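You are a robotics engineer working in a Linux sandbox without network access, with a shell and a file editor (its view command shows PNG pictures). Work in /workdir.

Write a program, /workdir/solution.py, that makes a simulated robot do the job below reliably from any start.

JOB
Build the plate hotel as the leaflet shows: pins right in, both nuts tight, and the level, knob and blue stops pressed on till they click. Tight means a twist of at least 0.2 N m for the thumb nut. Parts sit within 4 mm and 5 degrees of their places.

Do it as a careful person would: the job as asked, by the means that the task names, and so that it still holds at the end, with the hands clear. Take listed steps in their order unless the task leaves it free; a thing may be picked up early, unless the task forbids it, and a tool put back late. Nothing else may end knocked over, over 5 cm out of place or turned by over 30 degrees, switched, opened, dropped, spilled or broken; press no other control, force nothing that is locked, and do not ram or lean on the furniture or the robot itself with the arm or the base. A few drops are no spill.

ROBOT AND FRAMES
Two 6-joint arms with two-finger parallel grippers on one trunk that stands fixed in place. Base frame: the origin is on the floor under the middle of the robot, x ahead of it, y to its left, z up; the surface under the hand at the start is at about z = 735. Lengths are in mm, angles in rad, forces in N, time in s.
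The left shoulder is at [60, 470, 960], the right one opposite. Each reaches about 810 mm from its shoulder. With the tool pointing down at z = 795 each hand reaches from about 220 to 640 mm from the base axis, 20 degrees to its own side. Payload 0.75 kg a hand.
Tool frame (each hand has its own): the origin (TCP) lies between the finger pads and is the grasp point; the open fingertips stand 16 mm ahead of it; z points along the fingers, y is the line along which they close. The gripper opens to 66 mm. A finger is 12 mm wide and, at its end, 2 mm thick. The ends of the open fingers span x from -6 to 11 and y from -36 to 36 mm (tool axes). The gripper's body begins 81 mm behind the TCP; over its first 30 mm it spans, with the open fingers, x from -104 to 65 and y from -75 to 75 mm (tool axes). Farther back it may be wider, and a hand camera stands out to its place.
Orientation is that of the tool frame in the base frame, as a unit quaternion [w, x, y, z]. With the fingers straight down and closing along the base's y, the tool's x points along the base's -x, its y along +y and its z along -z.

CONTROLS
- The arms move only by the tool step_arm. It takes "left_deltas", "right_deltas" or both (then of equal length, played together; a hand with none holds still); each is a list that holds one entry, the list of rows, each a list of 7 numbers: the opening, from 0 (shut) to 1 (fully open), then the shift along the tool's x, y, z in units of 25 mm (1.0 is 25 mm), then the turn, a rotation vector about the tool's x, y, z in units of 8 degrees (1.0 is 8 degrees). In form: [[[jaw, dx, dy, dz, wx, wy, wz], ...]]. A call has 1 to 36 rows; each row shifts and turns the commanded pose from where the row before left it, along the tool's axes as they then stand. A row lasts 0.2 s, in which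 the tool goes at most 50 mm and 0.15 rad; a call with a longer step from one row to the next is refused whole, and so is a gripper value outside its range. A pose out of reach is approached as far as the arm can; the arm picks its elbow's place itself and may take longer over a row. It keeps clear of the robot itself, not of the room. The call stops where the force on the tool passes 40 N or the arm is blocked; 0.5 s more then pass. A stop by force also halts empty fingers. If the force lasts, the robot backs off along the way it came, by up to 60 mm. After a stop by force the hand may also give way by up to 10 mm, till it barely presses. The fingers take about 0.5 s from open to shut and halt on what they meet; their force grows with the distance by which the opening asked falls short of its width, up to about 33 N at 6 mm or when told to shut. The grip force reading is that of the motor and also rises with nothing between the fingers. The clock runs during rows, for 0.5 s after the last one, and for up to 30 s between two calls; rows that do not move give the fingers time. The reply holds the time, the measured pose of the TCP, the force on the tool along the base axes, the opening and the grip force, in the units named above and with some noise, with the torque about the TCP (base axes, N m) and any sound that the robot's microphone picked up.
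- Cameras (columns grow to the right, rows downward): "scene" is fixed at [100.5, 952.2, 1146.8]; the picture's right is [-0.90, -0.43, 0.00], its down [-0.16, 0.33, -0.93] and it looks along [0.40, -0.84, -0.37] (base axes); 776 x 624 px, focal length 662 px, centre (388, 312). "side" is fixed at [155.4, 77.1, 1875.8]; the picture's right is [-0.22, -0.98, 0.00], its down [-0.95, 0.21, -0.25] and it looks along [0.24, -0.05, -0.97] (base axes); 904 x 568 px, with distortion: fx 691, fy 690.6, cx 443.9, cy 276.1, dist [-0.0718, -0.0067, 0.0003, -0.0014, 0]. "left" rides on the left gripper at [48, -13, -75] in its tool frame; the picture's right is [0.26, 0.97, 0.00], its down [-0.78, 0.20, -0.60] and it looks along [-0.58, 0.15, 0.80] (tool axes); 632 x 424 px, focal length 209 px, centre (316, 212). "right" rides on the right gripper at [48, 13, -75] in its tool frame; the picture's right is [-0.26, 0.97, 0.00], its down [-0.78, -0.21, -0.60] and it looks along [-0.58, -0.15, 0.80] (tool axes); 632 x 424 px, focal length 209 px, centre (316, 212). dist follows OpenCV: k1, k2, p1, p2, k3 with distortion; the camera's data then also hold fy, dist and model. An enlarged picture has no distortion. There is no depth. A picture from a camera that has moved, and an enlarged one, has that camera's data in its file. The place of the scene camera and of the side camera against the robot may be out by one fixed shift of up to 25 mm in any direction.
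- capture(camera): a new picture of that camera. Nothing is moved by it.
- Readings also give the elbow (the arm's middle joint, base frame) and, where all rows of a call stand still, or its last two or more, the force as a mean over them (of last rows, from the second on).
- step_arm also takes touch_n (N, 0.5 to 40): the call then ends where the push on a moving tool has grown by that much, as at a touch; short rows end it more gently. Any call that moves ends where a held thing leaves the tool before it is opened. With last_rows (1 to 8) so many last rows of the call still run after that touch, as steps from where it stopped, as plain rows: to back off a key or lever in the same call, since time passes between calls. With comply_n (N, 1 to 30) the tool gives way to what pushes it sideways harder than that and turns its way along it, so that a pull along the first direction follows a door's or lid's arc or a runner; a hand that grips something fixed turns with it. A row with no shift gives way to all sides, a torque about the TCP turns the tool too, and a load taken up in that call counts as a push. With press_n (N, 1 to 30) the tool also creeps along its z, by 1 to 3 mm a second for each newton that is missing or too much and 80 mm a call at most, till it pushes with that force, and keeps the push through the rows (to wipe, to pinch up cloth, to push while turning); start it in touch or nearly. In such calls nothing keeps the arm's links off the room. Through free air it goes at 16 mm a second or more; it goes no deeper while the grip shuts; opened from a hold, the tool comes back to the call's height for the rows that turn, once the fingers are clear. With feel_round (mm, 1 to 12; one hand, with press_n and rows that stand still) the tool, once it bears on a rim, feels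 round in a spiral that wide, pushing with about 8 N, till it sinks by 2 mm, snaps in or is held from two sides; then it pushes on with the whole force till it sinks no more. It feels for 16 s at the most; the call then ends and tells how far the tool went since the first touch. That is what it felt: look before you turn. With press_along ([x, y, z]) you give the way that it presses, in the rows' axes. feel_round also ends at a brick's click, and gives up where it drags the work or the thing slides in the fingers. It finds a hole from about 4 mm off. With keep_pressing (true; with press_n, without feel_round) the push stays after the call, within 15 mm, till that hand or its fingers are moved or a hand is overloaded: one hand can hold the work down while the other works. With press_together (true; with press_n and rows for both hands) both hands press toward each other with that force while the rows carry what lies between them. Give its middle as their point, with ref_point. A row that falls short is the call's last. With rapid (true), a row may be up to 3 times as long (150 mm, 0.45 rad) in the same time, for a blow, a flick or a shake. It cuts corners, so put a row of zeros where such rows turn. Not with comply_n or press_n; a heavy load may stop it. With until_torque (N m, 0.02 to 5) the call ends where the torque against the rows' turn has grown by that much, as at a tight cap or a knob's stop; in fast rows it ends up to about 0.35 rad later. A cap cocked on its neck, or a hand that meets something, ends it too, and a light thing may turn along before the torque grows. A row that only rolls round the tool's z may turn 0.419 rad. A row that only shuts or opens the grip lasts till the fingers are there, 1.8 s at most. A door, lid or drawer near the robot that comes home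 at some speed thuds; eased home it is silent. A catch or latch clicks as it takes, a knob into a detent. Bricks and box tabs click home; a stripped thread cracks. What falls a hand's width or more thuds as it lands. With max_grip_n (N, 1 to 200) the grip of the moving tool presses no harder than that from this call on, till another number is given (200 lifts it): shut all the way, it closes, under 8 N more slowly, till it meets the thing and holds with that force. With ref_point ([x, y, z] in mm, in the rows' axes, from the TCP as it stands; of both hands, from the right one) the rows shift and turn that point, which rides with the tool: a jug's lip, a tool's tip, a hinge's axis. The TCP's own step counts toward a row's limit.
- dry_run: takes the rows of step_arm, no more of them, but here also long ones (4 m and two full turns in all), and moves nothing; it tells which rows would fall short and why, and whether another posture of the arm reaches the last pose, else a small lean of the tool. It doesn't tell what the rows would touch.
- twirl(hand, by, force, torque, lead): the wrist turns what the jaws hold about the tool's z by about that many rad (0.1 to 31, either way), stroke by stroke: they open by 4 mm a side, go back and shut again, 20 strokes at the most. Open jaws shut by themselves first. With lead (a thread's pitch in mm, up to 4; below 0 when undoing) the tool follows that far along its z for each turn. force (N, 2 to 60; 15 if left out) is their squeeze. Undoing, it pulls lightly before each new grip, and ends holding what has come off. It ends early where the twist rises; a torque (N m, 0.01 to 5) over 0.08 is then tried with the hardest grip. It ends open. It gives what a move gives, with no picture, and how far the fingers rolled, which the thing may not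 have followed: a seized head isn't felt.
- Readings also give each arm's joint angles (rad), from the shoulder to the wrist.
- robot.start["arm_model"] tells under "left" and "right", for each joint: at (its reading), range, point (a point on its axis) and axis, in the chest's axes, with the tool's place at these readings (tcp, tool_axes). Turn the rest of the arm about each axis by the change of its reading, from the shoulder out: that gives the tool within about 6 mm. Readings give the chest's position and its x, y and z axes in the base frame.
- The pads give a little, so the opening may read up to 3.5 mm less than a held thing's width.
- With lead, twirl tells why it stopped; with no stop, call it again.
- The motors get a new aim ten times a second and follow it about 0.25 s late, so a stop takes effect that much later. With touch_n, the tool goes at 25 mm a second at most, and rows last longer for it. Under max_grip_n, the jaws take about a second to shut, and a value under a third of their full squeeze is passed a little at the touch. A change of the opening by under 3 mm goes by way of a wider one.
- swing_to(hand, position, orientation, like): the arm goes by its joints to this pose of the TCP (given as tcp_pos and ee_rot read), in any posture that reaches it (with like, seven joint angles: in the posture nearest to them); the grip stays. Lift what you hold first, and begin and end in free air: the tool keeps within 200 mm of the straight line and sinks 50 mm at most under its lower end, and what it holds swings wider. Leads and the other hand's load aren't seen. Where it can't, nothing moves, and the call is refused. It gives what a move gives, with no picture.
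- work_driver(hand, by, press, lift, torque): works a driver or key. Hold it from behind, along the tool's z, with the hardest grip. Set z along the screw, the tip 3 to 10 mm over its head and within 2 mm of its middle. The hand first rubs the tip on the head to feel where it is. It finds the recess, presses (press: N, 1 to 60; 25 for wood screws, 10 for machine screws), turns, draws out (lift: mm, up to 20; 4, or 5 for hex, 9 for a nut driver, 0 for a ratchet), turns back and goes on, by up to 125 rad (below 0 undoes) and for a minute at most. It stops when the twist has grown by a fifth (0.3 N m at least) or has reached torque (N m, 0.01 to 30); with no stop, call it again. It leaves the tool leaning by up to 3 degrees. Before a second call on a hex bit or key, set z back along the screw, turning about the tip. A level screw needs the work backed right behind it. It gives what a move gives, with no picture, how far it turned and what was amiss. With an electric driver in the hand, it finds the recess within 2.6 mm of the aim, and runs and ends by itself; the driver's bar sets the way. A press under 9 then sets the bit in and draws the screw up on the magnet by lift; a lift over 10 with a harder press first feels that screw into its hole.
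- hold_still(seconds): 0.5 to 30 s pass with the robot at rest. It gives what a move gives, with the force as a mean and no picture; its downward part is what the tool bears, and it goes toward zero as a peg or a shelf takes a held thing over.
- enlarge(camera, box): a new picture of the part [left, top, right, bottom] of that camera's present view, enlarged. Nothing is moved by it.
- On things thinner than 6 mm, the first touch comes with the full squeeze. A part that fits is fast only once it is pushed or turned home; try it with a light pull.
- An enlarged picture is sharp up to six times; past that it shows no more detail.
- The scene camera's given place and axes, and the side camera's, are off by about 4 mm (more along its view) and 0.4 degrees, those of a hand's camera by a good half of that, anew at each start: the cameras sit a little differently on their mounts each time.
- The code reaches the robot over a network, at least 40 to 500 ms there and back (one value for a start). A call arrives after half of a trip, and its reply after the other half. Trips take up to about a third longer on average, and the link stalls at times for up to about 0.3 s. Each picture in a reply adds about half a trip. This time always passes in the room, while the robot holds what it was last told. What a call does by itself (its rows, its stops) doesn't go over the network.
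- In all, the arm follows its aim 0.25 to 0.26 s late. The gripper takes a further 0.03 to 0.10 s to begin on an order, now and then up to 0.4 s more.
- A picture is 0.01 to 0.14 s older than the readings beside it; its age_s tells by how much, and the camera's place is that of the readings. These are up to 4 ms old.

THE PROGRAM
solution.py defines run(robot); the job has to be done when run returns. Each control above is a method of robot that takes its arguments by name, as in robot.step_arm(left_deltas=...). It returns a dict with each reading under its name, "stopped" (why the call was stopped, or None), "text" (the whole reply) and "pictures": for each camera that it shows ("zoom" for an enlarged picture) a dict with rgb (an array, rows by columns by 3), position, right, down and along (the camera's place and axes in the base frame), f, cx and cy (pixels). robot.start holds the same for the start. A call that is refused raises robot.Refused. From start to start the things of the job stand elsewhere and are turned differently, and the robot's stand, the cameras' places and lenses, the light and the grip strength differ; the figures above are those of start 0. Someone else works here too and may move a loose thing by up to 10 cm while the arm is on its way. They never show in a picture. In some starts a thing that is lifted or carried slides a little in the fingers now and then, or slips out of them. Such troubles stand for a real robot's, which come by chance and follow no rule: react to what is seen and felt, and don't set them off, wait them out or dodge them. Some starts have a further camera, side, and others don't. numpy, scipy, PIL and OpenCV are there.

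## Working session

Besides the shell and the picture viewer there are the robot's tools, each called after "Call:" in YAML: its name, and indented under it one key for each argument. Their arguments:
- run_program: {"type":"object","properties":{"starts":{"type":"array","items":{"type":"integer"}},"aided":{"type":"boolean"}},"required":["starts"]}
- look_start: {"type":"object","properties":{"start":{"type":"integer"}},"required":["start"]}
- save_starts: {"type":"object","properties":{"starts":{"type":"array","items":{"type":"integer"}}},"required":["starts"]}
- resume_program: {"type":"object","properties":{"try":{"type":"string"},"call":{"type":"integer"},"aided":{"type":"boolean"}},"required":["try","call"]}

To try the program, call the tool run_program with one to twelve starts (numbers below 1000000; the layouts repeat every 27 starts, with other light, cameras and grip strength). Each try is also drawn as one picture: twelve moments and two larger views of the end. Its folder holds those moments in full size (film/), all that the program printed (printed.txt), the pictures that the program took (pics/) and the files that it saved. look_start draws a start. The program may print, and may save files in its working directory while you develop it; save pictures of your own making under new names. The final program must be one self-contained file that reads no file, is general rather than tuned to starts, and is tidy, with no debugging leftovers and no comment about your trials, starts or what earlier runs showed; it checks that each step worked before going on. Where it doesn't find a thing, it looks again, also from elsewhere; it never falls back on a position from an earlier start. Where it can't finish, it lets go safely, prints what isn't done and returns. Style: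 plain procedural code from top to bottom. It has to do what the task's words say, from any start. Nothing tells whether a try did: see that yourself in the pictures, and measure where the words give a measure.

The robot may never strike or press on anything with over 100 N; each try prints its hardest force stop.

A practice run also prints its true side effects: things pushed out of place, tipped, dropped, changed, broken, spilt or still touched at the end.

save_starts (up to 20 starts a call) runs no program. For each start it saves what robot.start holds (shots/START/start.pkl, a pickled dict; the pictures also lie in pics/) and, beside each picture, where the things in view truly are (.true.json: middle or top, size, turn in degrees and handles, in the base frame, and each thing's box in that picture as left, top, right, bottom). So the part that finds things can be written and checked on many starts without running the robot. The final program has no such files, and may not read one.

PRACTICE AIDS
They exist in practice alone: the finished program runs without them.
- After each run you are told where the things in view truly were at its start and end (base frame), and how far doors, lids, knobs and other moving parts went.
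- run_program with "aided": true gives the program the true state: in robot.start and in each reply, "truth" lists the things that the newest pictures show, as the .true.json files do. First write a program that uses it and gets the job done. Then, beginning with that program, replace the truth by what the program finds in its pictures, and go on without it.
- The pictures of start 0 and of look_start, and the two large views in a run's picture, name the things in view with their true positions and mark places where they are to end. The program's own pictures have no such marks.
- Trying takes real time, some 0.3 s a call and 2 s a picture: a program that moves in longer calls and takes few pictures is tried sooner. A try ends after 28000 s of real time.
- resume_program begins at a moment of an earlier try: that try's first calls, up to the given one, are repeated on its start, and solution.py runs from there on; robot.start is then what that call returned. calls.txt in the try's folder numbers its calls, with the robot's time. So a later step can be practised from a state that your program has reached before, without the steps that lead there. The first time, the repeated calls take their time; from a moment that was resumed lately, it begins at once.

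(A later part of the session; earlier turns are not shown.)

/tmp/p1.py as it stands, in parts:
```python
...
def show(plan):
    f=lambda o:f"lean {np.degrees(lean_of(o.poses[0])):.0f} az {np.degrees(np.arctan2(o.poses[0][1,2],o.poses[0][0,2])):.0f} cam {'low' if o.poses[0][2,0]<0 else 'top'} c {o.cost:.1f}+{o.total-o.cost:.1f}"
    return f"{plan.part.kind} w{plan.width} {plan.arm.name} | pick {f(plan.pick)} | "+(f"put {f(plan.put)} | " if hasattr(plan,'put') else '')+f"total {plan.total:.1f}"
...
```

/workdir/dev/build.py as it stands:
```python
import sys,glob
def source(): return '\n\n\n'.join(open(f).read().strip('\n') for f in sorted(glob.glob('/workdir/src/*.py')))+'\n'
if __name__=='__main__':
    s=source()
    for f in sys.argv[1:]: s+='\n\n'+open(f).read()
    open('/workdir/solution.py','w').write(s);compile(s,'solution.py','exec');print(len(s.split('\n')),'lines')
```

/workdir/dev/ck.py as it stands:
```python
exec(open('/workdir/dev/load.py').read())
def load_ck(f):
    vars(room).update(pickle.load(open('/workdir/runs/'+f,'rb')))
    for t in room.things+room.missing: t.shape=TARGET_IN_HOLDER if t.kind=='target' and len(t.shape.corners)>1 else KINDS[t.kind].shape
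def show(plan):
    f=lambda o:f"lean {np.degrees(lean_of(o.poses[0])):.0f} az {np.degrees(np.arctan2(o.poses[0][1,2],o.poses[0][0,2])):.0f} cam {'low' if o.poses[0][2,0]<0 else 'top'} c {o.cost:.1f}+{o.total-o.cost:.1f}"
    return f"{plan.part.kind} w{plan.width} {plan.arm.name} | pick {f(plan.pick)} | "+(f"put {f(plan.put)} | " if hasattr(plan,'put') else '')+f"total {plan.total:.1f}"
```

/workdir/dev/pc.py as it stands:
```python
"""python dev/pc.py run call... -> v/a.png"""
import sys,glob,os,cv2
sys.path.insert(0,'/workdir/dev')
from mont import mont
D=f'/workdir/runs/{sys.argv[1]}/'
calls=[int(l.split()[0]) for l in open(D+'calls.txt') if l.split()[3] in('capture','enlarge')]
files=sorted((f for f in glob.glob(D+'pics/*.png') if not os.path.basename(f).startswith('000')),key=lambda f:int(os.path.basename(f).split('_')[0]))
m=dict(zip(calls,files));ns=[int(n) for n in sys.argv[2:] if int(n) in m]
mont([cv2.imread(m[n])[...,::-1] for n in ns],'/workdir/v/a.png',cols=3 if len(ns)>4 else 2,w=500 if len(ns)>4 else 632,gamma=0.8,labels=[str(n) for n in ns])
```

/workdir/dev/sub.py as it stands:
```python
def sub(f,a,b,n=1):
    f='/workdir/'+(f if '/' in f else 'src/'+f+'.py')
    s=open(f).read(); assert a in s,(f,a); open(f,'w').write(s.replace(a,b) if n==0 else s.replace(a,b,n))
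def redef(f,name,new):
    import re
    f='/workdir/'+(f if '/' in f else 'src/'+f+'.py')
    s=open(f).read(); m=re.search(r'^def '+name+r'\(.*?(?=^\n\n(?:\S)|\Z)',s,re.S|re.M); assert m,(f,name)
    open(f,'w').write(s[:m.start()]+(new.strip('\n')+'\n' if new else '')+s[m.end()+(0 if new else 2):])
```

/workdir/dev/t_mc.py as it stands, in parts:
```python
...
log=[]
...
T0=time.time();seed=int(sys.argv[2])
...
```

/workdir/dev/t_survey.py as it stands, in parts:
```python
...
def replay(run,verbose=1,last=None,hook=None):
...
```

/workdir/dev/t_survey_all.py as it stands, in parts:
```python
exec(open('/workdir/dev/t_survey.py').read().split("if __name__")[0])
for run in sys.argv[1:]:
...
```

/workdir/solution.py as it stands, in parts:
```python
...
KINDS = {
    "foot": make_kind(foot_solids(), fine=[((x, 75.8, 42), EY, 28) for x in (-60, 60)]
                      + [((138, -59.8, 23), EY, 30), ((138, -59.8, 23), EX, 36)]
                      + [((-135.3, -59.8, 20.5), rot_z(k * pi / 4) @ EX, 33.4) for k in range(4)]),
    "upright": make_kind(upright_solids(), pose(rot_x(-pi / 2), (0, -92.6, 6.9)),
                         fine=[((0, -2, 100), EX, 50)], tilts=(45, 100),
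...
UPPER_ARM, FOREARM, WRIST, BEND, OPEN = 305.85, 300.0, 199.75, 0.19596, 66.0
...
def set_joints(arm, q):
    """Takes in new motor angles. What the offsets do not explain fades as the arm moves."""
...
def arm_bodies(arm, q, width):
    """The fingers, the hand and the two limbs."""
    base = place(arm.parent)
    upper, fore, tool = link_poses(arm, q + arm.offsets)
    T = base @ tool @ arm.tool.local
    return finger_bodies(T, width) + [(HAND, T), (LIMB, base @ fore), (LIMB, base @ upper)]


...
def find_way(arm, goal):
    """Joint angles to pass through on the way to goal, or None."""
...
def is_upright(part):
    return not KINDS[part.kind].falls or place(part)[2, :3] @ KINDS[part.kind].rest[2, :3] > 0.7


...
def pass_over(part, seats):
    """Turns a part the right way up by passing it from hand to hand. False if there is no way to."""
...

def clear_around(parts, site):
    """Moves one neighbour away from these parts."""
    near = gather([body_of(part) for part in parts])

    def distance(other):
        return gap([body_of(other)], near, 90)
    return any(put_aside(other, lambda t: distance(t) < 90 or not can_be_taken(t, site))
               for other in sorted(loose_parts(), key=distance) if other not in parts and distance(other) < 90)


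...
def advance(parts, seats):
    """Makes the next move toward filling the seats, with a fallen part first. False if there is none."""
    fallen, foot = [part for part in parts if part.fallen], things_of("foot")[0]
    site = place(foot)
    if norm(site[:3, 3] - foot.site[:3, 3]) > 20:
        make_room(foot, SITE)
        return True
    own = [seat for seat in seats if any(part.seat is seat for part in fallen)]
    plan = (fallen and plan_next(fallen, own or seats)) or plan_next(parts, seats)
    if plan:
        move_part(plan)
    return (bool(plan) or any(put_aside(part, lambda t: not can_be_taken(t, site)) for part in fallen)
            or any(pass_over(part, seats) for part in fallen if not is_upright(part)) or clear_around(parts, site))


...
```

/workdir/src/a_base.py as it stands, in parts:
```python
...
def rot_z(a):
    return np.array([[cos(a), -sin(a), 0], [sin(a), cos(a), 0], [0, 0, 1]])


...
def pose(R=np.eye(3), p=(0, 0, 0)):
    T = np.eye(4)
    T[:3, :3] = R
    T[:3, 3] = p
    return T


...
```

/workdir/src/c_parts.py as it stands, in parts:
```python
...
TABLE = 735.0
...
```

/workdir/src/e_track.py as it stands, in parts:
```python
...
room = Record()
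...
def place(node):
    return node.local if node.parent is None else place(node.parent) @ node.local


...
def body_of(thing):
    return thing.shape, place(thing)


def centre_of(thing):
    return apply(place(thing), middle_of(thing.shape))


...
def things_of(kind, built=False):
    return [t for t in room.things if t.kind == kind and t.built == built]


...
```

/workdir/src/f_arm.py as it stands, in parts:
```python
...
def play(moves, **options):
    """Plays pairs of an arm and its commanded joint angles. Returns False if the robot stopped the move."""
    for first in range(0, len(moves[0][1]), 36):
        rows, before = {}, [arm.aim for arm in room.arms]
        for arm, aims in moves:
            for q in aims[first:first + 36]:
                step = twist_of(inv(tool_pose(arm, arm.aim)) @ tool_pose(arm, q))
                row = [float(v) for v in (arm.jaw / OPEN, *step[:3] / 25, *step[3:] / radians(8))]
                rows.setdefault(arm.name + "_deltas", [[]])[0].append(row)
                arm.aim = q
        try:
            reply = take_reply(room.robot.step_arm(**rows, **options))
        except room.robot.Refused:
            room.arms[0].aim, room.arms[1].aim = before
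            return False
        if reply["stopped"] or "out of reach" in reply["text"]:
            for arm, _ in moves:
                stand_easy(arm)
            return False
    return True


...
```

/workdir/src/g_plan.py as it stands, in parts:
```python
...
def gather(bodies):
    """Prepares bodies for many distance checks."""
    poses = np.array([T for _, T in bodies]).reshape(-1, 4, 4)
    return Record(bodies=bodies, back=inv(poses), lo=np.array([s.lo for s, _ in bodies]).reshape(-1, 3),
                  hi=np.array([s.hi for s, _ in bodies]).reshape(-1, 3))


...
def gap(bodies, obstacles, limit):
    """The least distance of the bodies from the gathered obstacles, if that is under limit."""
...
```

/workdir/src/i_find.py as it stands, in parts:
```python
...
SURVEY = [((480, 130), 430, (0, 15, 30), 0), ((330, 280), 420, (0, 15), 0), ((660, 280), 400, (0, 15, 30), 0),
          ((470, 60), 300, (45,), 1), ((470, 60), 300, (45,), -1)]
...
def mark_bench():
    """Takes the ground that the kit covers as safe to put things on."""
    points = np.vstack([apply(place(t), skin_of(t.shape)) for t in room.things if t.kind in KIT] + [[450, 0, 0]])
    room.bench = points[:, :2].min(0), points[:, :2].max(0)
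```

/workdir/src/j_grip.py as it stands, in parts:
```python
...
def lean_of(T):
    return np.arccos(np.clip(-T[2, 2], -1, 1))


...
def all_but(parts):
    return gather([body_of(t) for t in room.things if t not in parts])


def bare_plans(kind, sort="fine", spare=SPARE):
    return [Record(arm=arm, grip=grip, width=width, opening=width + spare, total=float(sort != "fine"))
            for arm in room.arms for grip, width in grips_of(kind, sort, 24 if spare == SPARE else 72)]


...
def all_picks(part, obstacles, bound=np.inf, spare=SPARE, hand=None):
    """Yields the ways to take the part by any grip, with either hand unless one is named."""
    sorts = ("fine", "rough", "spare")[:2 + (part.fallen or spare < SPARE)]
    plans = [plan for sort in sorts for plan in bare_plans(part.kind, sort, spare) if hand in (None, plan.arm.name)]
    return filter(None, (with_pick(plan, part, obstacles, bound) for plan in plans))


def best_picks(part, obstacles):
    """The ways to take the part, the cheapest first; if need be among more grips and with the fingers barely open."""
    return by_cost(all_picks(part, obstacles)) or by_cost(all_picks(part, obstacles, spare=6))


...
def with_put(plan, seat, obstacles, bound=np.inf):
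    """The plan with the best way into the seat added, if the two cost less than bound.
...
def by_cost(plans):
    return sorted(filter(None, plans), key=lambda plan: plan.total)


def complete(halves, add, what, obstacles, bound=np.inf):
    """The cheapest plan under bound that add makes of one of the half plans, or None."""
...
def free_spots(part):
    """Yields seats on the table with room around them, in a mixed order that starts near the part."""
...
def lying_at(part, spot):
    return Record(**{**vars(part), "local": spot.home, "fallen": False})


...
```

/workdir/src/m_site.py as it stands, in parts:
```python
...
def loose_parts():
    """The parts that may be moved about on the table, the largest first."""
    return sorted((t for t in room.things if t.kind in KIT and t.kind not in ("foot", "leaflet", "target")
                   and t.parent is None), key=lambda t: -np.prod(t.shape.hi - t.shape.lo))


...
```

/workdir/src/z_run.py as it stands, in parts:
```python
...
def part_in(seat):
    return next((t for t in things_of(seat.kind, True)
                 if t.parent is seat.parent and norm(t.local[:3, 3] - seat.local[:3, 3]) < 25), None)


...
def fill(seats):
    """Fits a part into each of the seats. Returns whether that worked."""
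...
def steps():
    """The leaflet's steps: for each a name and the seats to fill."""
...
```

View /workdir/v/b166.png

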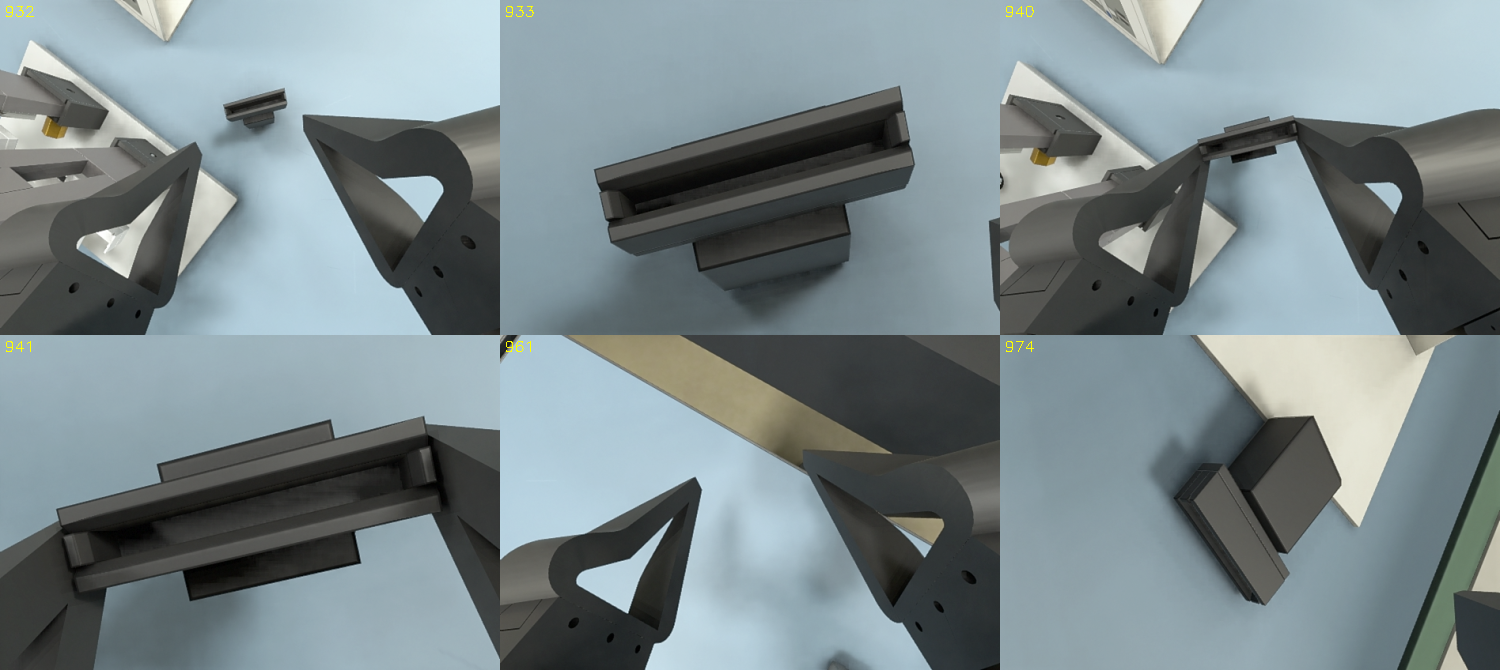

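```bash
cd /workdir && python dev/pc.py 056_start190 192 193 198 199 202 208; sed -n '1,30p' runs/056_start190/calls.txt | sed 's/ s / /;s/step_arm/S/;s/capture/C/;s/enlarge/E/' | tr '\n' ';'; cat src/g_plan.py; sed -n 110,260p src/f_arm.py; grep -n -A4 '"pin": make' src/c_parts.py; grep -n -A12 'def hand_solids' src/c_parts.py
```

```text
1 4.9 S;2 7.1 S;3 7.5 E;4 8.2 E;5 20.6 S;6 21.1 E;7 21.8 E;8 31.5 S;9 31.9 E;10 32.6 E;11 41.4 S;12 41.8 E;13 42.5 E;14 54.1 S;15 54.5 E;16 55.2 E;17 62.1 S;18 66.0 S;19 66.4 E;20 67.0 E;21 73.5 S;22 73.9 E;23 74.6 E;24 80.0 S;25 80.4 E;26 81.1 E;27 86.4 S;28 86.9 E;29 87.5 E;30 95.4 S;# ---------------------------------------------------------------- keeping clear
# A body is a pair of a shape and its pose in the room.

LIFTS = [(0, 0), (0.12, 0), (0.25, 0), (0.2, 0.4), (0.4, 0.2), (0.55, 0.5)]
GATES = [(-80, 0, 10), (-80, 70, 10), (-80, 150, 10), (-80, 150, -50), (0, 140, 10), (-140, 60, -40),
         (-140, 150, -100), (-70, 220, -110)]


def skin_of(shape):
    """Points along the shape's edges, thinned out for distance checks."""
    if not hasattr(shape, "skin"):
        points = np.vstack(shape.corners + [shape.all_samples[:, :3]])
        cell = np.clip(size_of(shape) / 40, 3, 12)
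        shape.skin = points[np.unique(points // cell, axis=0, return_index=True)[1]]
    return shape.skin


def gather(bodies):
    """Prepares bodies for many distance checks."""
    poses = np.array([T for _, T in bodies]).reshape(-1, 4, 4)
    return Record(bodies=bodies, back=inv(poses), lo=np.array([s.lo for s, _ in bodies]).reshape(-1, 3),
                  hi=np.array([s.hi for s, _ in bodies]).reshape(-1, 3))


def reach_into(shape, points, limit):
    points = points[((points > shape.lo - limit) & (points < shape.hi + limit)).all(1)]
    return min(limit, depth_outside(shape, points).min()) if len(points) else limit


def gap(bodies, obstacles, limit):
    """The least distance of the bodies from the gathered obstacles, if that is under limit."""
    for shape, T in bodies:
        M = obstacles.back @ T
        middle = M[:, :3, :3] @ middle_of(shape) + M[:, :3, 3]
        half = np.abs(M[:, :3, :3]) @ (shape.hi - shape.lo) / 2 + limit
        for i in np.flatnonzero(((middle + half > obstacles.lo) & (middle - half < obstacles.hi)).all(1)):
            other = obstacles.bodies[i][0]
            limit = reach_into(other, apply(M[i], skin_of(shape)), limit)
            limit = reach_into(shape, apply(inv(M[i]), skin_of(other)), limit)
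            if limit <= 0:
                return limit
    return limit


def height_of(bodies):
    return min((skin_of(shape) @ T[2, :3]).min() + T[2, 3] for shape, T in bodies) - TABLE


def finger_bodies(T, width):
    return [(FINGERS[s], T @ shift(0, s * width / 2, 0)) for s in BOTH]


def arm_bodies(arm, q, width):
    """The fingers, the hand and the two limbs."""
    base = place(arm.parent)
    upper, fore, tool = link_poses(arm, q + arm.offsets)
    T = base @ tool @ arm.tool.local
    return finger_bodies(T, width) + [(HAND, T), (LIMB, base @ fore), (LIMB, base @ upper)]


def other_arm(arm):
    return room.arms[arm is room.arms[0]]


def load_of(arm):
    return [t for t in room.things if rides_on(t, arm.tool)]


def surroundings(arm, without=()):
    """The bodies that this arm has to keep clear of."""
    other = other_arm(arm)
    return ([body_of(t) for t in room.things
             if not any(rides_on(t, node) for node in (arm.tool, *without))]
            + arm_bodies(other, other.q, other.width))


def moving_bodies(arm, q, width):
    T = true_pose(arm, q) @ inv(place(arm.tool))
    return arm_bodies(arm, q, width)[:4] + [(t.shape, T @ place(t)) for t in load_of(arm)]


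def clearance(arm, q, width, obstacles, limit):
    bodies = moving_bodies(arm, q, width)
    return gap(bodies, obstacles, min(limit, height_of(bodies)))


def way_is_clear(arm, stops, obstacles, margin):
    """Whether the way through these joint angles keeps the margin, which narrows toward its ends.

    It must not lead the wrist over the shoulder, where the arm would swing round.
    """
    if min(UPPER_ARM * sin(q[1] + BEND) + FOREARM * sin(q[1] + q[2]) for q in stops[1:-1]) < 80:
        return False
    width = max(arm.jaw, arm.width)
    path = [q for a, b in zip(stops, stops[1:]) for q in steps_between(arm, a, b, 14, 0.09)]
    spare = [clearance(arm, q, width, obstacles, margin) for q in (stops[0], stops[-1])]
    for k in sorted(range(len(path)), key=lambda k: k * 0.618034 % 1):
        needed = min(margin, spare[0] - 1 + 1.5 * k, spare[1] - 1 + 1.5 * (len(path) - 1 - k))
        if clearance(arm, path[k], width, obstacles, margin) < needed:
            return False
    return True


def raised(q, amounts):
    """q with the shoulder raised and the elbow folded by these angles."""
    return np.clip(q + [0, -amounts[0] - amounts[1] / 2, amounts[1], 0, 0, 0], LOWEST, HIGHEST)


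def drop_risk(arm, a, b):
    """How bad it would be if the load fell between these joint angles.

    It is worse from high up, at the table's front edge, and onto the foot or behind it.
    """
    points = np.array([true_pose(arm, q)[:3, 3] for q in steps_between(arm, a, b, 40, 0.135)])
    x, y, z = apply(inv(place(things_of("foot")[0])), points).T
    return (0.5 + z / 120 + 2 * ramp(points[:, 0], 260, 190)
            + ramp(np.abs(x), 210, 130) * (2 * ramp(y, -170, -100) + 3 * ramp(y, 0, 70))).sum()


def ways_with_load(arm, goal):
    """Pairs of joint angles to pass through; first those that keep the load low and come to the goal from the front."""
    firsts = [np.r_[raised(arm.q, lift)[:3], q[3:]] for lift in LIFTS[:4] for q in (arm.q, goal)]
    lasts = [joints_for(arm, shift(x, -arm.side * y, z) @ true_pose(arm, goal)) for x, y, z in GATES]
    lasts = [q for q in lasts if q is not None and np.abs(q - goal).max() < 1] + [raised(goal, lift) for lift in LIFTS]
    before, after = [drop_risk(arm, arm.q, q) for q in firsts], [drop_risk(arm, q, goal) for q in lasts]
    ways = [(a + drop_risk(arm, first, last) + b, first, last)
            for (a, first), (b, last) in itertools.product(zip(before, firsts), zip(after, lasts))]
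    return [way[1:] for way in sorted(ways, key=lambda way: way[0])]


def find_way(arm, goal):
    """Joint angles to pass through on the way to goal, or None."""
    obstacles, chance = gather(surroundings(arm)), np.random.RandomState(0)
    lifts = sorted(itertools.product(LIFTS, LIFTS), key=np.sum)
    lifts += list(chance.uniform((-0.1, -0.4), (0.7, 1), (60, 2, 2)))
    ways = ways_with_load(arm, goal) if load_of(arm) and things_of("foot") else []
    ways += [(raised(arm.q, first), raised(goal, last)) for first, last in lifts]
    for margin, way in itertools.product((24, 12), ways):
        if way_is_clear(arm, [arm.q, *way, goal], obstacles, margin):
            return [arm.q, *way, goal]
    return None


def eased(arm, stops):
    """A path through the stops that starts and ends slowly."""
    fine = np.array([stops[0]] + [q for a, b in zip(stops, stops[1:]) for q in steps_between(arm, a, b, 6, 0.02)])
    moves = np.array([twist_of(inv(tool_pose(arm, a)) @ tool_pose(arm, b)) for a, b in zip(fine, fine[1:])])
    cost = np.r_[0, np.cumsum(np.maximum(norm(moves[:, :3], axis=1) / 40, norm(moves[:, 3:], axis=1) / 0.135) + 1e-9)]
    count = int(cost[-1] + 2.5)
    pace = np.minimum(np.minimum(np.arange(count) + 1, count - np.arange(count) - 0.4), 2.5)
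    return list(np.array([np.interp(np.cumsum(pace) / pace.sum() * cost[-1], cost, j) for j in fine.T]).T)


def travel(arm, goal):
    stops = find_way(arm, goal)
    return stops is not None and follow(arm, eased(arm, stops))


def line_to(arm, T, step=8, start=None):
    """Joint angles that take the tool straight to T, or None."""
    start = place(arm.tool) if start is None else start
    move = twist_of(inv(start) @ T)
    count = int(max(norm(move[:3]) / step, norm(move[3:]) / 0.1)) + 1
    path = [joints_for(arm, blend(start, T, (k + 1) / count)) for k in range(count)]
    if any(q is None for q in path) or np.abs(np.diff([path[0]] + path, axis=0)).max() > 0.8:
        return None
    return path


def glide(arm, T, step=8):
    path = line_to(arm, T, step)
    return path is not None and follow(arm, path)


def park(arm):
    goal = np.array([-0.25, -0.6, 1.9, 0, 1.3, 0])
    if np.abs(arm.q - goal)[:3].max() > 0.1 and not load_of(arm):
        travel(arm, np.r_[goal[:5], arm.q[5]])


def awkwardness(q):
    """A cost for postures near the arm's limits or a straight wrist."""
    near = np.minimum(q - LOWEST, HIGHEST - q)
    return np.square(np.maximum(1 - near / [0.3, 0.2, 0.35, 0.3, 0.35, 0.3], 0)).sum() + 0.1 * abs(q[3])
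    count = 1
    while True:
        path = [a + (b - a) * k / count for k in range(count + 1)]
        poses = [tool_pose(arm, q) for q in path]
        moves = np.array([twist_of(inv(A) @ B) for A, B in zip(poses, poses[1:])])
        excess = max(norm(moves[:, :3], axis=1).max() / length, norm(moves[:, 3:], axis=1).max() / angle)
        if excess <= 1:
            return path[1:]
        count = int(count * excess) + 1


def play(moves, **options):
    """Plays pairs of an arm and its commanded joint angles. Returns False if the robot stopped the move."""
    for first in range(0, len(moves[0][1]), 36):
        rows, before = {}, [arm.aim for arm in room.arms]
        for arm, aims in moves:
            for q in aims[first:first + 36]:
                step = twist_of(inv(tool_pose(arm, arm.aim)) @ tool_pose(arm, q))
                row = [float(v) for v in (arm.jaw / OPEN, *step[:3] / 25, *step[3:] / radians(8))]
                rows.setdefault(arm.name + "_deltas", [[]])[0].append(row)
                arm.aim = q
        try:
            reply = take_reply(room.robot.step_arm(**rows, **options))
        except room.robot.Refused:
            room.arms[0].aim, room.arms[1].aim = before
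            return False
        if reply["stopped"] or "out of reach" in reply["text"]:
            for arm, _ in moves:
                stand_easy(arm)
            return False
    return True


def command(arm, aims, **options):
    return play([(arm, [q for a, b in zip([arm.aim] + aims, aims) for q in steps_between(arm, a, b, 48, 0.147)])],
                **options)


def aims_for(arm, path):
    """The commanded joint angles that take the arm along the path."""
    aims = []
    for q in path:
        moving = np.abs(q - arm.goal) > 4e-4
        arm.goal, arm.strain = np.where(moving, q, arm.goal), np.where(moving, np.sign(q - arm.goal), arm.strain)
        sag, band = sag_and_band(arm.goal)
        aims.append(arm.goal + sag + band * arm.strain)
    return aims + aims[-1:]


def bear_on(arm, path, **options):
    """Commands the path of joint angles, even if something holds the tool back."""
    return command(arm, aims_for(arm, path), **options)


def follow(arm, path):
    """Moves through free air along the path of joint angles."""
    sag, band = sag_and_band(arm.q)
    arm.goal, arm.strain = arm.q, np.clip((arm.aim - arm.q - sag) / band, -1, 1)
    done = bear_on(arm, path)
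    sag, band = sag_and_band(arm.q)
    arm.goal, arm.aim = arm.q, arm.q + sag + band * arm.strain
    return done


def slackened(arm, aims):
    """The aims, and after a pause one without the lead against friction: so nothing creeps on between calls."""
    arm.strain = np.zeros(6)
    return aims + aims[-1:] * 2 + [arm.goal + sag_and_band(arm.goal)[0]]


def shove(arm, path):
    """Pushes along the path of joint angles, if there is one, as far as the tool will go."""
    command(arm, slackened(arm, aims_for(arm, path or [arm.q])))


def press(arm, wrench):
    """Pushes with this force and torque (N and N mm, in the tool's frame) from where the tool is."""
    spring = jacobian(arm, arm.q).T @ wrench / STIFFNESS
    sag, band = sag_and_band(arm.q)
    arm.goal = arm.q + spring
    aim = arm.goal + sag + band * np.tanh(spring / band)
    command(arm, slackened(arm, [arm.aim + (aim - arm.aim) * share for share in (1 / 3, 2 / 3, 1, 1)]))


def relax(arm):
    """Takes all push off the tool, which stays where it is."""
    command(arm, [arm.q + sag_and_band(arm.q)[0]] * 2)
    arm.goal, arm.strain = arm.q, np.zeros(6)


def set_jaw(arm, width, rows=1):
    arm.jaw = float(np.clip(width, 0, OPEN))
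    command(arm, [arm.aim] * rows)
118:    "pin": make_kind(pin_solids(), shift(0, 15, 8), 6, EY, (0, 50),
119-                     fine=[((0, -18, 1), EX, 18.4)], spare=[((0, -0.5, 0), EY, 59), ((0, 15, 0), EX, 5.8)]),
120-    "bar": make_kind(bar_solids(), symmetry=2, falls=[rot_x(pi / 2), rot_x(radians(127))],
121-                     fine=[((x, 0, 8), EY, 26) for x in (-22, 22)], rough=[((0, 0, 17.5), EX, 8)],
122-                     spare=[((0, 0, 17.5), EX, 8), ((22, 0, 5), EZ, 10)]),
75:def hand_solids():
76-    bracket = (-116, -106), (-104, -84), (-60, -100), (-36, -108), (-36, -130), (-72, -132)
77-    return [box(-31, 31, -76, 76, -95, -74), box(-36, 25, -25, 25, -135, -95), box(30, 68, -27, 27, -90, -64),
78-            prism("y", bracket, -26, 26), lathe("z", (0, 0), [(40, -235), (40, -130)])]
79-
80-
81-def laid_down(shape, R):
82-    """The pose in which the shape, turned by R, touches the table with its bulk over the origin."""
83-    points = shape.samples[:, :3] @ R.T
84-    return pose(R, -np.r_[np.percentile(points[:, :2], (3, 97), axis=0).mean(0), points[:, 2].min()])
85-
86-
87-def make_kind(solids, rest=np.eye(4), symmetry=1, axis=EZ, tilts=(-60, 60), falls=(), **grips):
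```

View /workdir/v/a.png

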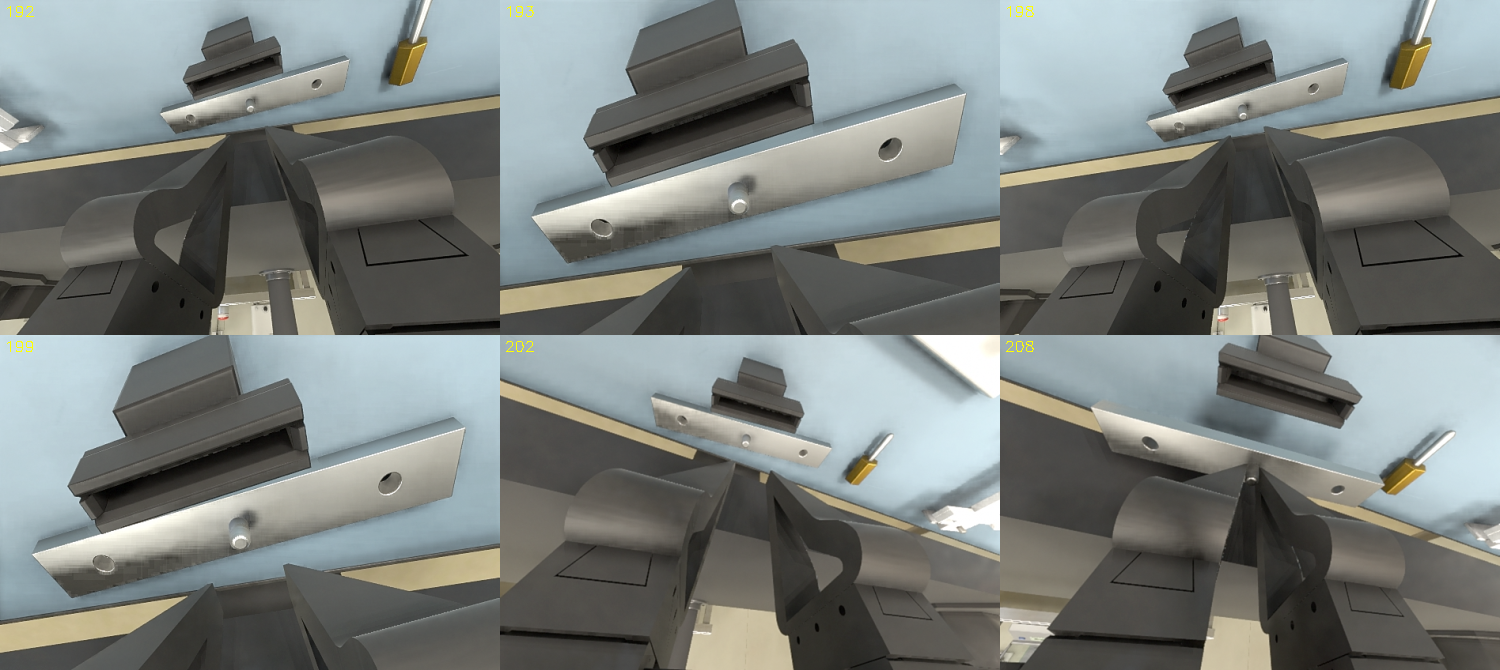

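```bash
cd /workdir && pkill -f t_mc.py; mkdir -p runs/x190 && ln -sfn ../056_start190/pics runs/x190/pics && cp runs/056_start190/calls.txt runs/x190/ && cp runs/051_start134/ck_32.pkl runs/x190/ && python - <<'E'
L=[]
for s,cs in (('l',(4,7,10,13,16)),('r',(20,23,26,29,32,35,38,41,44))):
    for c in cs: L+= [f'[{c-2} 0] follow {s}',f'[{c} 0] study']
L+=['[44 0] SURVEY']
open('/workdir/runs/x190/log.txt','w').write('\n'.join(L))
E
cat > /tmp/p9.py <<'E'
exec(open('/workdir/dev/t_survey.py').read())
replay('x190',0);print([t.kind for t in room.missing])
pickle.dump({k:v for k,v in vars(room).items() if k!='robot'},open('/workdir/runs/x190/ck_32.pkl','wb'))
E
cat > /tmp/p10.py <<'E'
exec(open('/workdir/dev/t_mc.py').read().split('T0=time')[0])
load_ck('x190/ck_32.pkl')
for t in things_of('unseen'): room.things.remove(t)
mark_bench();F=things_of('foot')[0];F.site=place(F);print(place(F)[:2,3])
post=things_of('post')[0];d=place(F)[:2,3]-(405,20)
post.local=pose(rot_z(radians(-82)),(*(d+(246,18)),TABLE))
for name,seats in steps():
    ok=fill(seats);print(name,ok,log,flush=True);log.clear()
    if not ok: break
if not ok:
    pin=things_of('pin')[0];near=gather([body_of(pin)])
    print([(t.kind,round(gap([body_of(t)],near,300))) for t in loose_parts()])
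    print(len(best_picks(pin,all_but([pin]))),[(t.kind,len(best_picks(pin,all_but([pin,t])))) for t in loose_parts() if t is not pin and gap([body_of(t)],near,300)<200])
    print([show(p) for p in best_picks(post,all_but([post]))[:3]])
E
timeout 100 python /tmp/p9.py; timeout 100 python /tmp/p10.py
```

```text
[]
[402.4   17.61]
uprights True []
pins False ['pin>[485. 430.]', 'bar>[ 481. -340.]']
[('nest', 242), ('nest', 300), ('nest', 249), ('nest', 99), ('bar', 188), ('post', 88), ('knob', 300), ('pin', 0), ('level', 300), ('nut', 300), ('nut', 287), ('stop', 300), ('stop', 300), ('stop', 300), ('stop', 300)]
5 [('nest', 5), ('bar', 5), ('post', 5)]
['post w12.8 left | pick lean 0 az 0 cam top c 0.0+0.0 | total 0.0', 'post w12.8 left | pick lean 0 az 0 cam top c 0.0+0.0 | total 0.0', 'post w12.8 right | pick lean 0 az 0 cam top c 0.0+0.0 | total 0.0']
```

```bash
cd /workdir && cat >> /tmp/p10.py <<'E'
    obs=all_but([pin]);print(centre_of(pin),place(things_of('stand')[0])[:3,3])
    for p in by_cost(all_picks(pin,obs)): print('first',show(p))
    for p in by_cost(all_picks(pin,obs,spare=6)): print('last',show(p))
    picks=best_picks(pin,obs)
    puts=by_cost(with_put(plan, s, obs) for plan in bare_plans('pin') for s in seats if not part_in(s))
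    print('puts',[(p.arm.name,round(p.total,1),round(np.degrees(lean_of(p.put.poses[0])))) for p in puts])
    o2=all_but([pin,post]);print('puts w/o post',[(p.arm.name,round(p.total,1),round(np.degrees(lean_of(p.put.poses[0])))) for p in by_cost(with_put(plan, s, o2) for plan in bare_plans('pin') for s in seats if not part_in(s))])
    a=b=c=0
    for spot in itertools.islice(free_spots(pin),700):
        s=complete(puts, with_pick, lying_at(pin, spot), obs);f=complete(picks, with_put, spot, obs)
        a+=bool(s);b+=bool(f);c+=bool(s and f)
    print(a,b,c)
E
timeout 100 python /tmp/p10.py
```

```text
[402.4   17.61]
uprights True []
pins False ['pin>[485. 430.]', 'bar>[ 481. -340.]']
[('nest', 242), ('nest', 300), ('nest', 249), ('nest', 99), ('bar', 188), ('post', 88), ('knob', 300), ('pin', 0), ('level', 300), ('nut', 300), ('nut', 287), ('stop', 300), ('stop', 300), ('stop', 300), ('stop', 300)]
5 [('nest', 5), ('bar', 5), ('post', 5)]
['post w12.8 left | pick lean 0 az 0 cam top c 0.0+0.0 | total 0.0', 'post w12.8 left | pick lean 0 az 0 cam top c 0.0+0.0 | total 0.0', 'post w12.8 right | pick lean 0 az 0 cam top c 0.0+0.0 | total 0.0']
[ 224.69 -118.2   742.76] [0.   0.   1.19]
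first pin w18.4 right | pick lean 23 az -167 cam low c 0.1+0.0 | total 0.1
first pin w18.4 right | pick lean 30 az -167 cam low c 0.3+0.1 | total 0.4
first pin w18.4 right | pick lean 15 az -167 cam low c 0.1+0.9 | total 0.9
first pin w18.4 right | pick lean 38 az -167 cam low c 0.4+0.8 | total 1.2
first pin w18.4 right | pick lean 30 az -167 cam top c 0.2+1.0 | total 1.2
last pin w18.4 right | pick lean 23 az -167 cam low c 0.1+0.0 | total 0.1
last pin w18.4 right | pick lean 25 az -167 cam low c 0.2+0.0 | total 0.2
last pin w18.4 right | pick lean 28 az -167 cam low c 0.2+0.0 | total 0.2
last pin w18.4 right | pick lean 20 az -167 cam low c 0.1+0.2 | total 0.3
last pin w18.4 right | pick lean 30 az -167 cam low c 0.3+0.1 | total 0.4
last pin w18.4 right | pick lean 33 az -167 cam low c 0.3+0.2 | total 0.5
last pin w18.4 right | pick lean 18 az -167 cam low c 0.1+0.5 | total 0.6
last pin w18.4 right | pick lean 35 az -167 cam low c 0.3+0.6 | total 0.9
last pin w18.4 right | pick lean 15 az -167 cam low c 0.1+0.9 | total 0.9
last pin w18.4 right | pick lean 28 az -167 cam top c 0.2+0.9 | total 1.1
last pin w5.8 right | pick lean 13 az -167 cam low c 0.2+0.0 | total 1.2
last pin w5.8 right | pick lean 13 az -167 cam low c 0.2+0.0 | total 1.2
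last pin w5.8 right | pick lean 15 az -167 cam top c 0.2+0.0 | total 1.2
last pin w5.8 right | pick lean 15 az -167 cam top c 0.2+0.0 | total 1.2
last pin w5.8 right | pick lean 10 az -167 cam low c 0.1+0.1 | total 1.2
last pin w5.8 right | pick lean 10 az -167 cam low c 0.1+0.1 | total 1.2
last pin w18.4 right | pick lean 38 az -167 cam low c 0.4+0.8 | total 1.2
last pin w5.8 right | pick lean 15 az -167 cam low c 0.2+0.0 | total 1.2
last pin w5.8 right | pick lean 15 az -167 cam low c 0.2+0.0 | total 1.2
last pin w5.8 right | pick lean 18 az -167 cam top c 0.2+0.0 | total 1.2
last pin w5.8 right | pick lean 18 az -167 cam top c 0.2+0.0 | total 1.2
last pin w18.4 right | pick lean 30 az -167 cam top c 0.2+1.0 | total 1.2
last pin w5.8 right | pick lean 18 az -167 cam low c 0.3+0.0 | total 1.3
last pin w5.8 right | pick lean 18 az -167 cam low c 0.3+0.0 | total 1.3
last pin w5.8 right | pick lean 20 az -167 cam top c 0.3+0.0 | total 1.3
last pin w5.8 right | pick lean 20 az -167 cam top c 0.3+0.0 | total 1.3
last pin w5.8 right | pick lean 20 az -167 cam low c 0.3+0.0 | total 1.3
last pin w5.8 right | pick lean 20 az -167 cam low c 0.3+0.0 | total 1.3
last pin w5.8 right | pick lean 23 az -167 cam top c 0.3+0.0 | total 1.3
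last pin w5.8 right | pick lean 23 az -167 cam top c 0.3+0.0 | total 1.3
last pin w5.8 right | pick lean 13 az -167 cam top c 0.1+0.2 | total 1.4
last pin w5.8 right | pick lean 13 az -167 cam top c 0.1+0.2 | total 1.4
last pin w5.8 right | pick lean 25 az -167 cam top c 0.4+0.0 | total 1.4
last pin w5.8 right | pick lean 25 az -167 cam top c 0.4+0.0 | total 1.4
last pin w18.4 right | pick lean 40 az -167 cam low c 0.4+1.0 | total 1.4
last pin w5.8 right | pick lean 23 az -167 cam low c 0.4+0.0 | total 1.4
last pin w5.8 right | pick lean 23 az -167 cam low c 0.4+0.0 | total 1.4
last pin w5.8 right | pick lean 8 az -167 cam low c 0.0+0.4 | total 1.5
last pin w5.8 right | pick lean 8 az -167 cam low c 0.0+0.4 | total 1.5
last pin w5.8 right | pick lean 28 az -167 cam top c 0.4+0.1 | total 1.5
last pin w5.8 right | pick lean 28 az -167 cam top c 0.4+0.1 | total 1.5
last pin w5.8 right | pick lean 30 az -167 cam top c 0.5+0.1 | total 1.6
last pin w5.8 right | pick lean 30 az -167 cam top c 0.5+0.1 | total 1.6
last pin w5.8 right | pick lean 10 az -167 cam top c 0.1+0.5 | total 1.6
last pin w5.8 right | pick lean 10 az -167 cam top c 0.1+0.5 | total 1.6
last pin w5.8 right | pick lean 25 az -167 cam low c 0.4+0.3 | total 1.7
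last pin w5.8 right | pick lean 25 az -167 cam low c 0.4+0.3 | total 1.7
last pin w5.8 right | pick lean 33 az -167 cam top c 0.5+0.3 | total 1.8
last pin w5.8 right | pick lean 33 az -167 cam top c 0.5+0.3 | total 1.8
last pin w5.8 right | pick lean 5 az -167 cam low c 0.0+0.8 | total 1.8
last pin w5.8 right | pick lean 5 az -167 cam low c 0.0+0.8 | total 1.8
last pin w5.8 right | pick lean 28 az -167 cam low c 0.5+0.3 | total 1.8
last pin w5.8 right | pick lean 28 az -167 cam low c 0.5+0.3 | total 1.8
last pin w5.8 right | pick lean 8 az -167 cam top c 0.0+0.8 | total 1.9
last pin w5.8 right | pick lean 8 az -167 cam top c 0.0+0.8 | total 1.9
last pin w5.8 right | pick lean 30 az -167 cam low c 0.5+0.7 | total 2.2
last pin w5.8 right | pick lean 30 az -167 cam low c 0.5+0.7 | total 2.2
last pin w5.8 right | pick lean 35 az -167 cam top c 0.6+0.7 | total 2.2
last pin w5.8 right | pick lean 35 az -167 cam top c 0.6+0.7 | total 2.2
last pin w5.8 right | pick lean 33 az -167 cam low c 0.6+1.0 | total 2.6
last pin w5.8 right | pick lean 33 az -167 cam low c 0.6+1.0 | total 2.6
puts []
puts w/o post [('right', np.float64(0.9), 45), ('right', np.float64(1.3), 38), ('left', np.float64(4.6), 45), ('left', np.float64(5.0), 38)]
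0 182 0
```

```bash
cd /workdir && python - <<'E'
exec(open('/workdir/dev/sub.py').read())
sub('m_site','''def clear_around(parts, site):
    """Moves one neighbour away from these parts."""
    near = gather([body_of(part) for part in parts])
''','''def blocked_hand(parts, seats):
    """The bodies of the hand as it would fill one of the seats, if loose things keep it from all of them."""
    def puts(obstacles):
        return by_cost(with_put(plan, seat, obstacles) for plan in bare_plans(seats[0].kind) for seat in seats)
    wanted = [] if puts(all_but(parts)) else puts(all_but(parts + loose_parts()))[:1]
    return [body for plan in wanted for q in plan.put.path for body in arm_bodies(plan.arm, q, plan.opening)[:4]]


def clear_around(parts, site, hand=()):
    """Moves one neighbour away from the bodies of the hand, or else from these parts."""
    near = gather(hand or [body_of(part) for part in parts])
''')
sub('z_run','''            or any(pass_over(part, seats) for part in fallen if not is_upright(part)) or clear_around(parts, site))''',
'''            or any(pass_over(part, seats) for part in fallen if not is_upright(part))
            or clear_around(parts, site, blocked_hand(parts, seats)))''')
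E
cat > /tmp/p11.py <<'E'
exec(open('/workdir/dev/t_mc.py').read().split('T0=time')[0])
_mv=move_part
def move_part(plan):
    arm,part=plan.arm,plan.part
    for a in room.arms: set_joints(a,np.array([-0.25,-0.6,1.9,0,1.3,0]))
    arm.jaw=arm.width=min(plan.opening,OPEN)
    if find_way(arm,plan.pick.path[1]) is None: log.append('NOWAY-pick-'+part.kind)
    set_joints(arm,plan.pick.path[0]);T=place(part);part.shape=KINDS[part.kind].shape
    part.parent,part.local=arm.tool,inv(place(arm.tool))@T;arm.jaw,arm.width=0,plan.width
    set_joints(arm,plan.pick.path[2])
    if find_way(arm,plan.put.path[2]) is None: log.append('NOWAY-put-'+part.kind)
    _mv(plan)
rs=np.random.RandomState(int(sys.argv[1]));T0=time.time();first=True
while time.time()-T0<45:
    load_ck('x190/ck_32.pkl');room.chance=rs
    for t in things_of('unseen'): room.things.remove(t)
    mark_bench();F=things_of('foot')[0];F.site=place(F);log.clear()
    post=things_of('post')[0];at=place(F)[:2,3]-(405,20)+((246,18) if first and sys.argv[1]=='0' else (rs.uniform(245,275),rs.uniform(-60,80)));first=False
    post.local=pose(rot_z(radians(-82)),(*at,TABLE))
    print(at.round(),all(fill(seats) for name,seats in steps()),' '.join(log),round(time.time()-T0),flush=True)
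E
export OMP_NUM_THREADS=1
(timeout 100 python /tmp/p11.py 0 > /tmp/m1.txt 2>&1 &
timeout 100 python /tmp/p11.py 1 > /tmp/m2.txt 2>&1; wait); cat /tmp/m1.txt /tmp/m2.txt; python dev/build.py; python /tmp/unused.py; awk 'length>120' solution.py | wc -l; diff keep/solution_056.py solution.py
```

```text
[243.  16.] True pin>[485. 430.] post>[ 481. -340.] pin>[ 466. -509.] bar>[425. 291.] nest>[ 300. -285.] nest>[307. 310.] 32
[263.  49.] True pin>[ 489. -204.] post>[ 452. -188.] pin>[446. 518.] bar>[372. 333.] nest>[ 388. -264.] nest>[296. 299.] 60
[255.  38.] True pin>[ 450. -467.] post>[ 407. -237.] pin>[539. 523.] bar>[424. 341.] nest>[ 329. -364.] nest>[381. 316.] 31
[253.  11.] True pin>[433. 256.] post>[ 424. -283.] pin>[ 494. -527.] bar>[469. 328.] nest>[ 287. -273.] nest>[274. 307.] 59
2622 lines
undefined set()
['    """How well each pixel fits each class of colour, judged against the blue of the table."""', '        print("Not done: the foot could not be found or brought into reach, and nothing is built.")', '            print("Not done:", name, "and the steps after it.")', '    print("The plate hotel is built.")']
0
2422,2424c2422,2432
< def clear_around(parts, site):
<     """Moves one neighbour away from these parts."""
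<     near = gather([body_of(part) for part in parts])
---
> def blocked_hand(parts, seats):
>     """The bodies of the hand as it would fill one of the seats, if loose things keep it from all of them."""
>     def puts(obstacles):
>         return by_cost(with_put(plan, seat, obstacles) for plan in bare_plans(seats[0].kind) for seat in seats)
>     wanted = [] if puts(all_but(parts)) else puts(all_but(parts + loose_parts()))[:1]
>     return [body for plan in wanted for q in plan.put.path for body in arm_bodies(plan.arm, q, plan.opening)[:4]]
> 
> 
> def clear_around(parts, site, hand=()):
>     """Moves one neighbour away from the bodies of the hand, or else from these parts."""
>     near = gather(hand or [body_of(part) for part in parts])
2553c2561,2562
<             or any(pass_over(part, seats) for part in fallen if not is_upright(part)) or clear_around(parts, site))
---
>             or any(pass_over(part, seats) for part in fallen if not is_upright(part))
>             or clear_around(parts, site, blocked_hand(parts, seats)))
```

```bash
cd /workdir && mkdir -p keep/src_057 && cp src/*.py keep/src_057/ && cp solution.py keep/solution_057.py && python -c "import solution; print(solution.run)" && rm -rf __pycache__
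```

```text
<function run at 0x7f528d1753a0>
```

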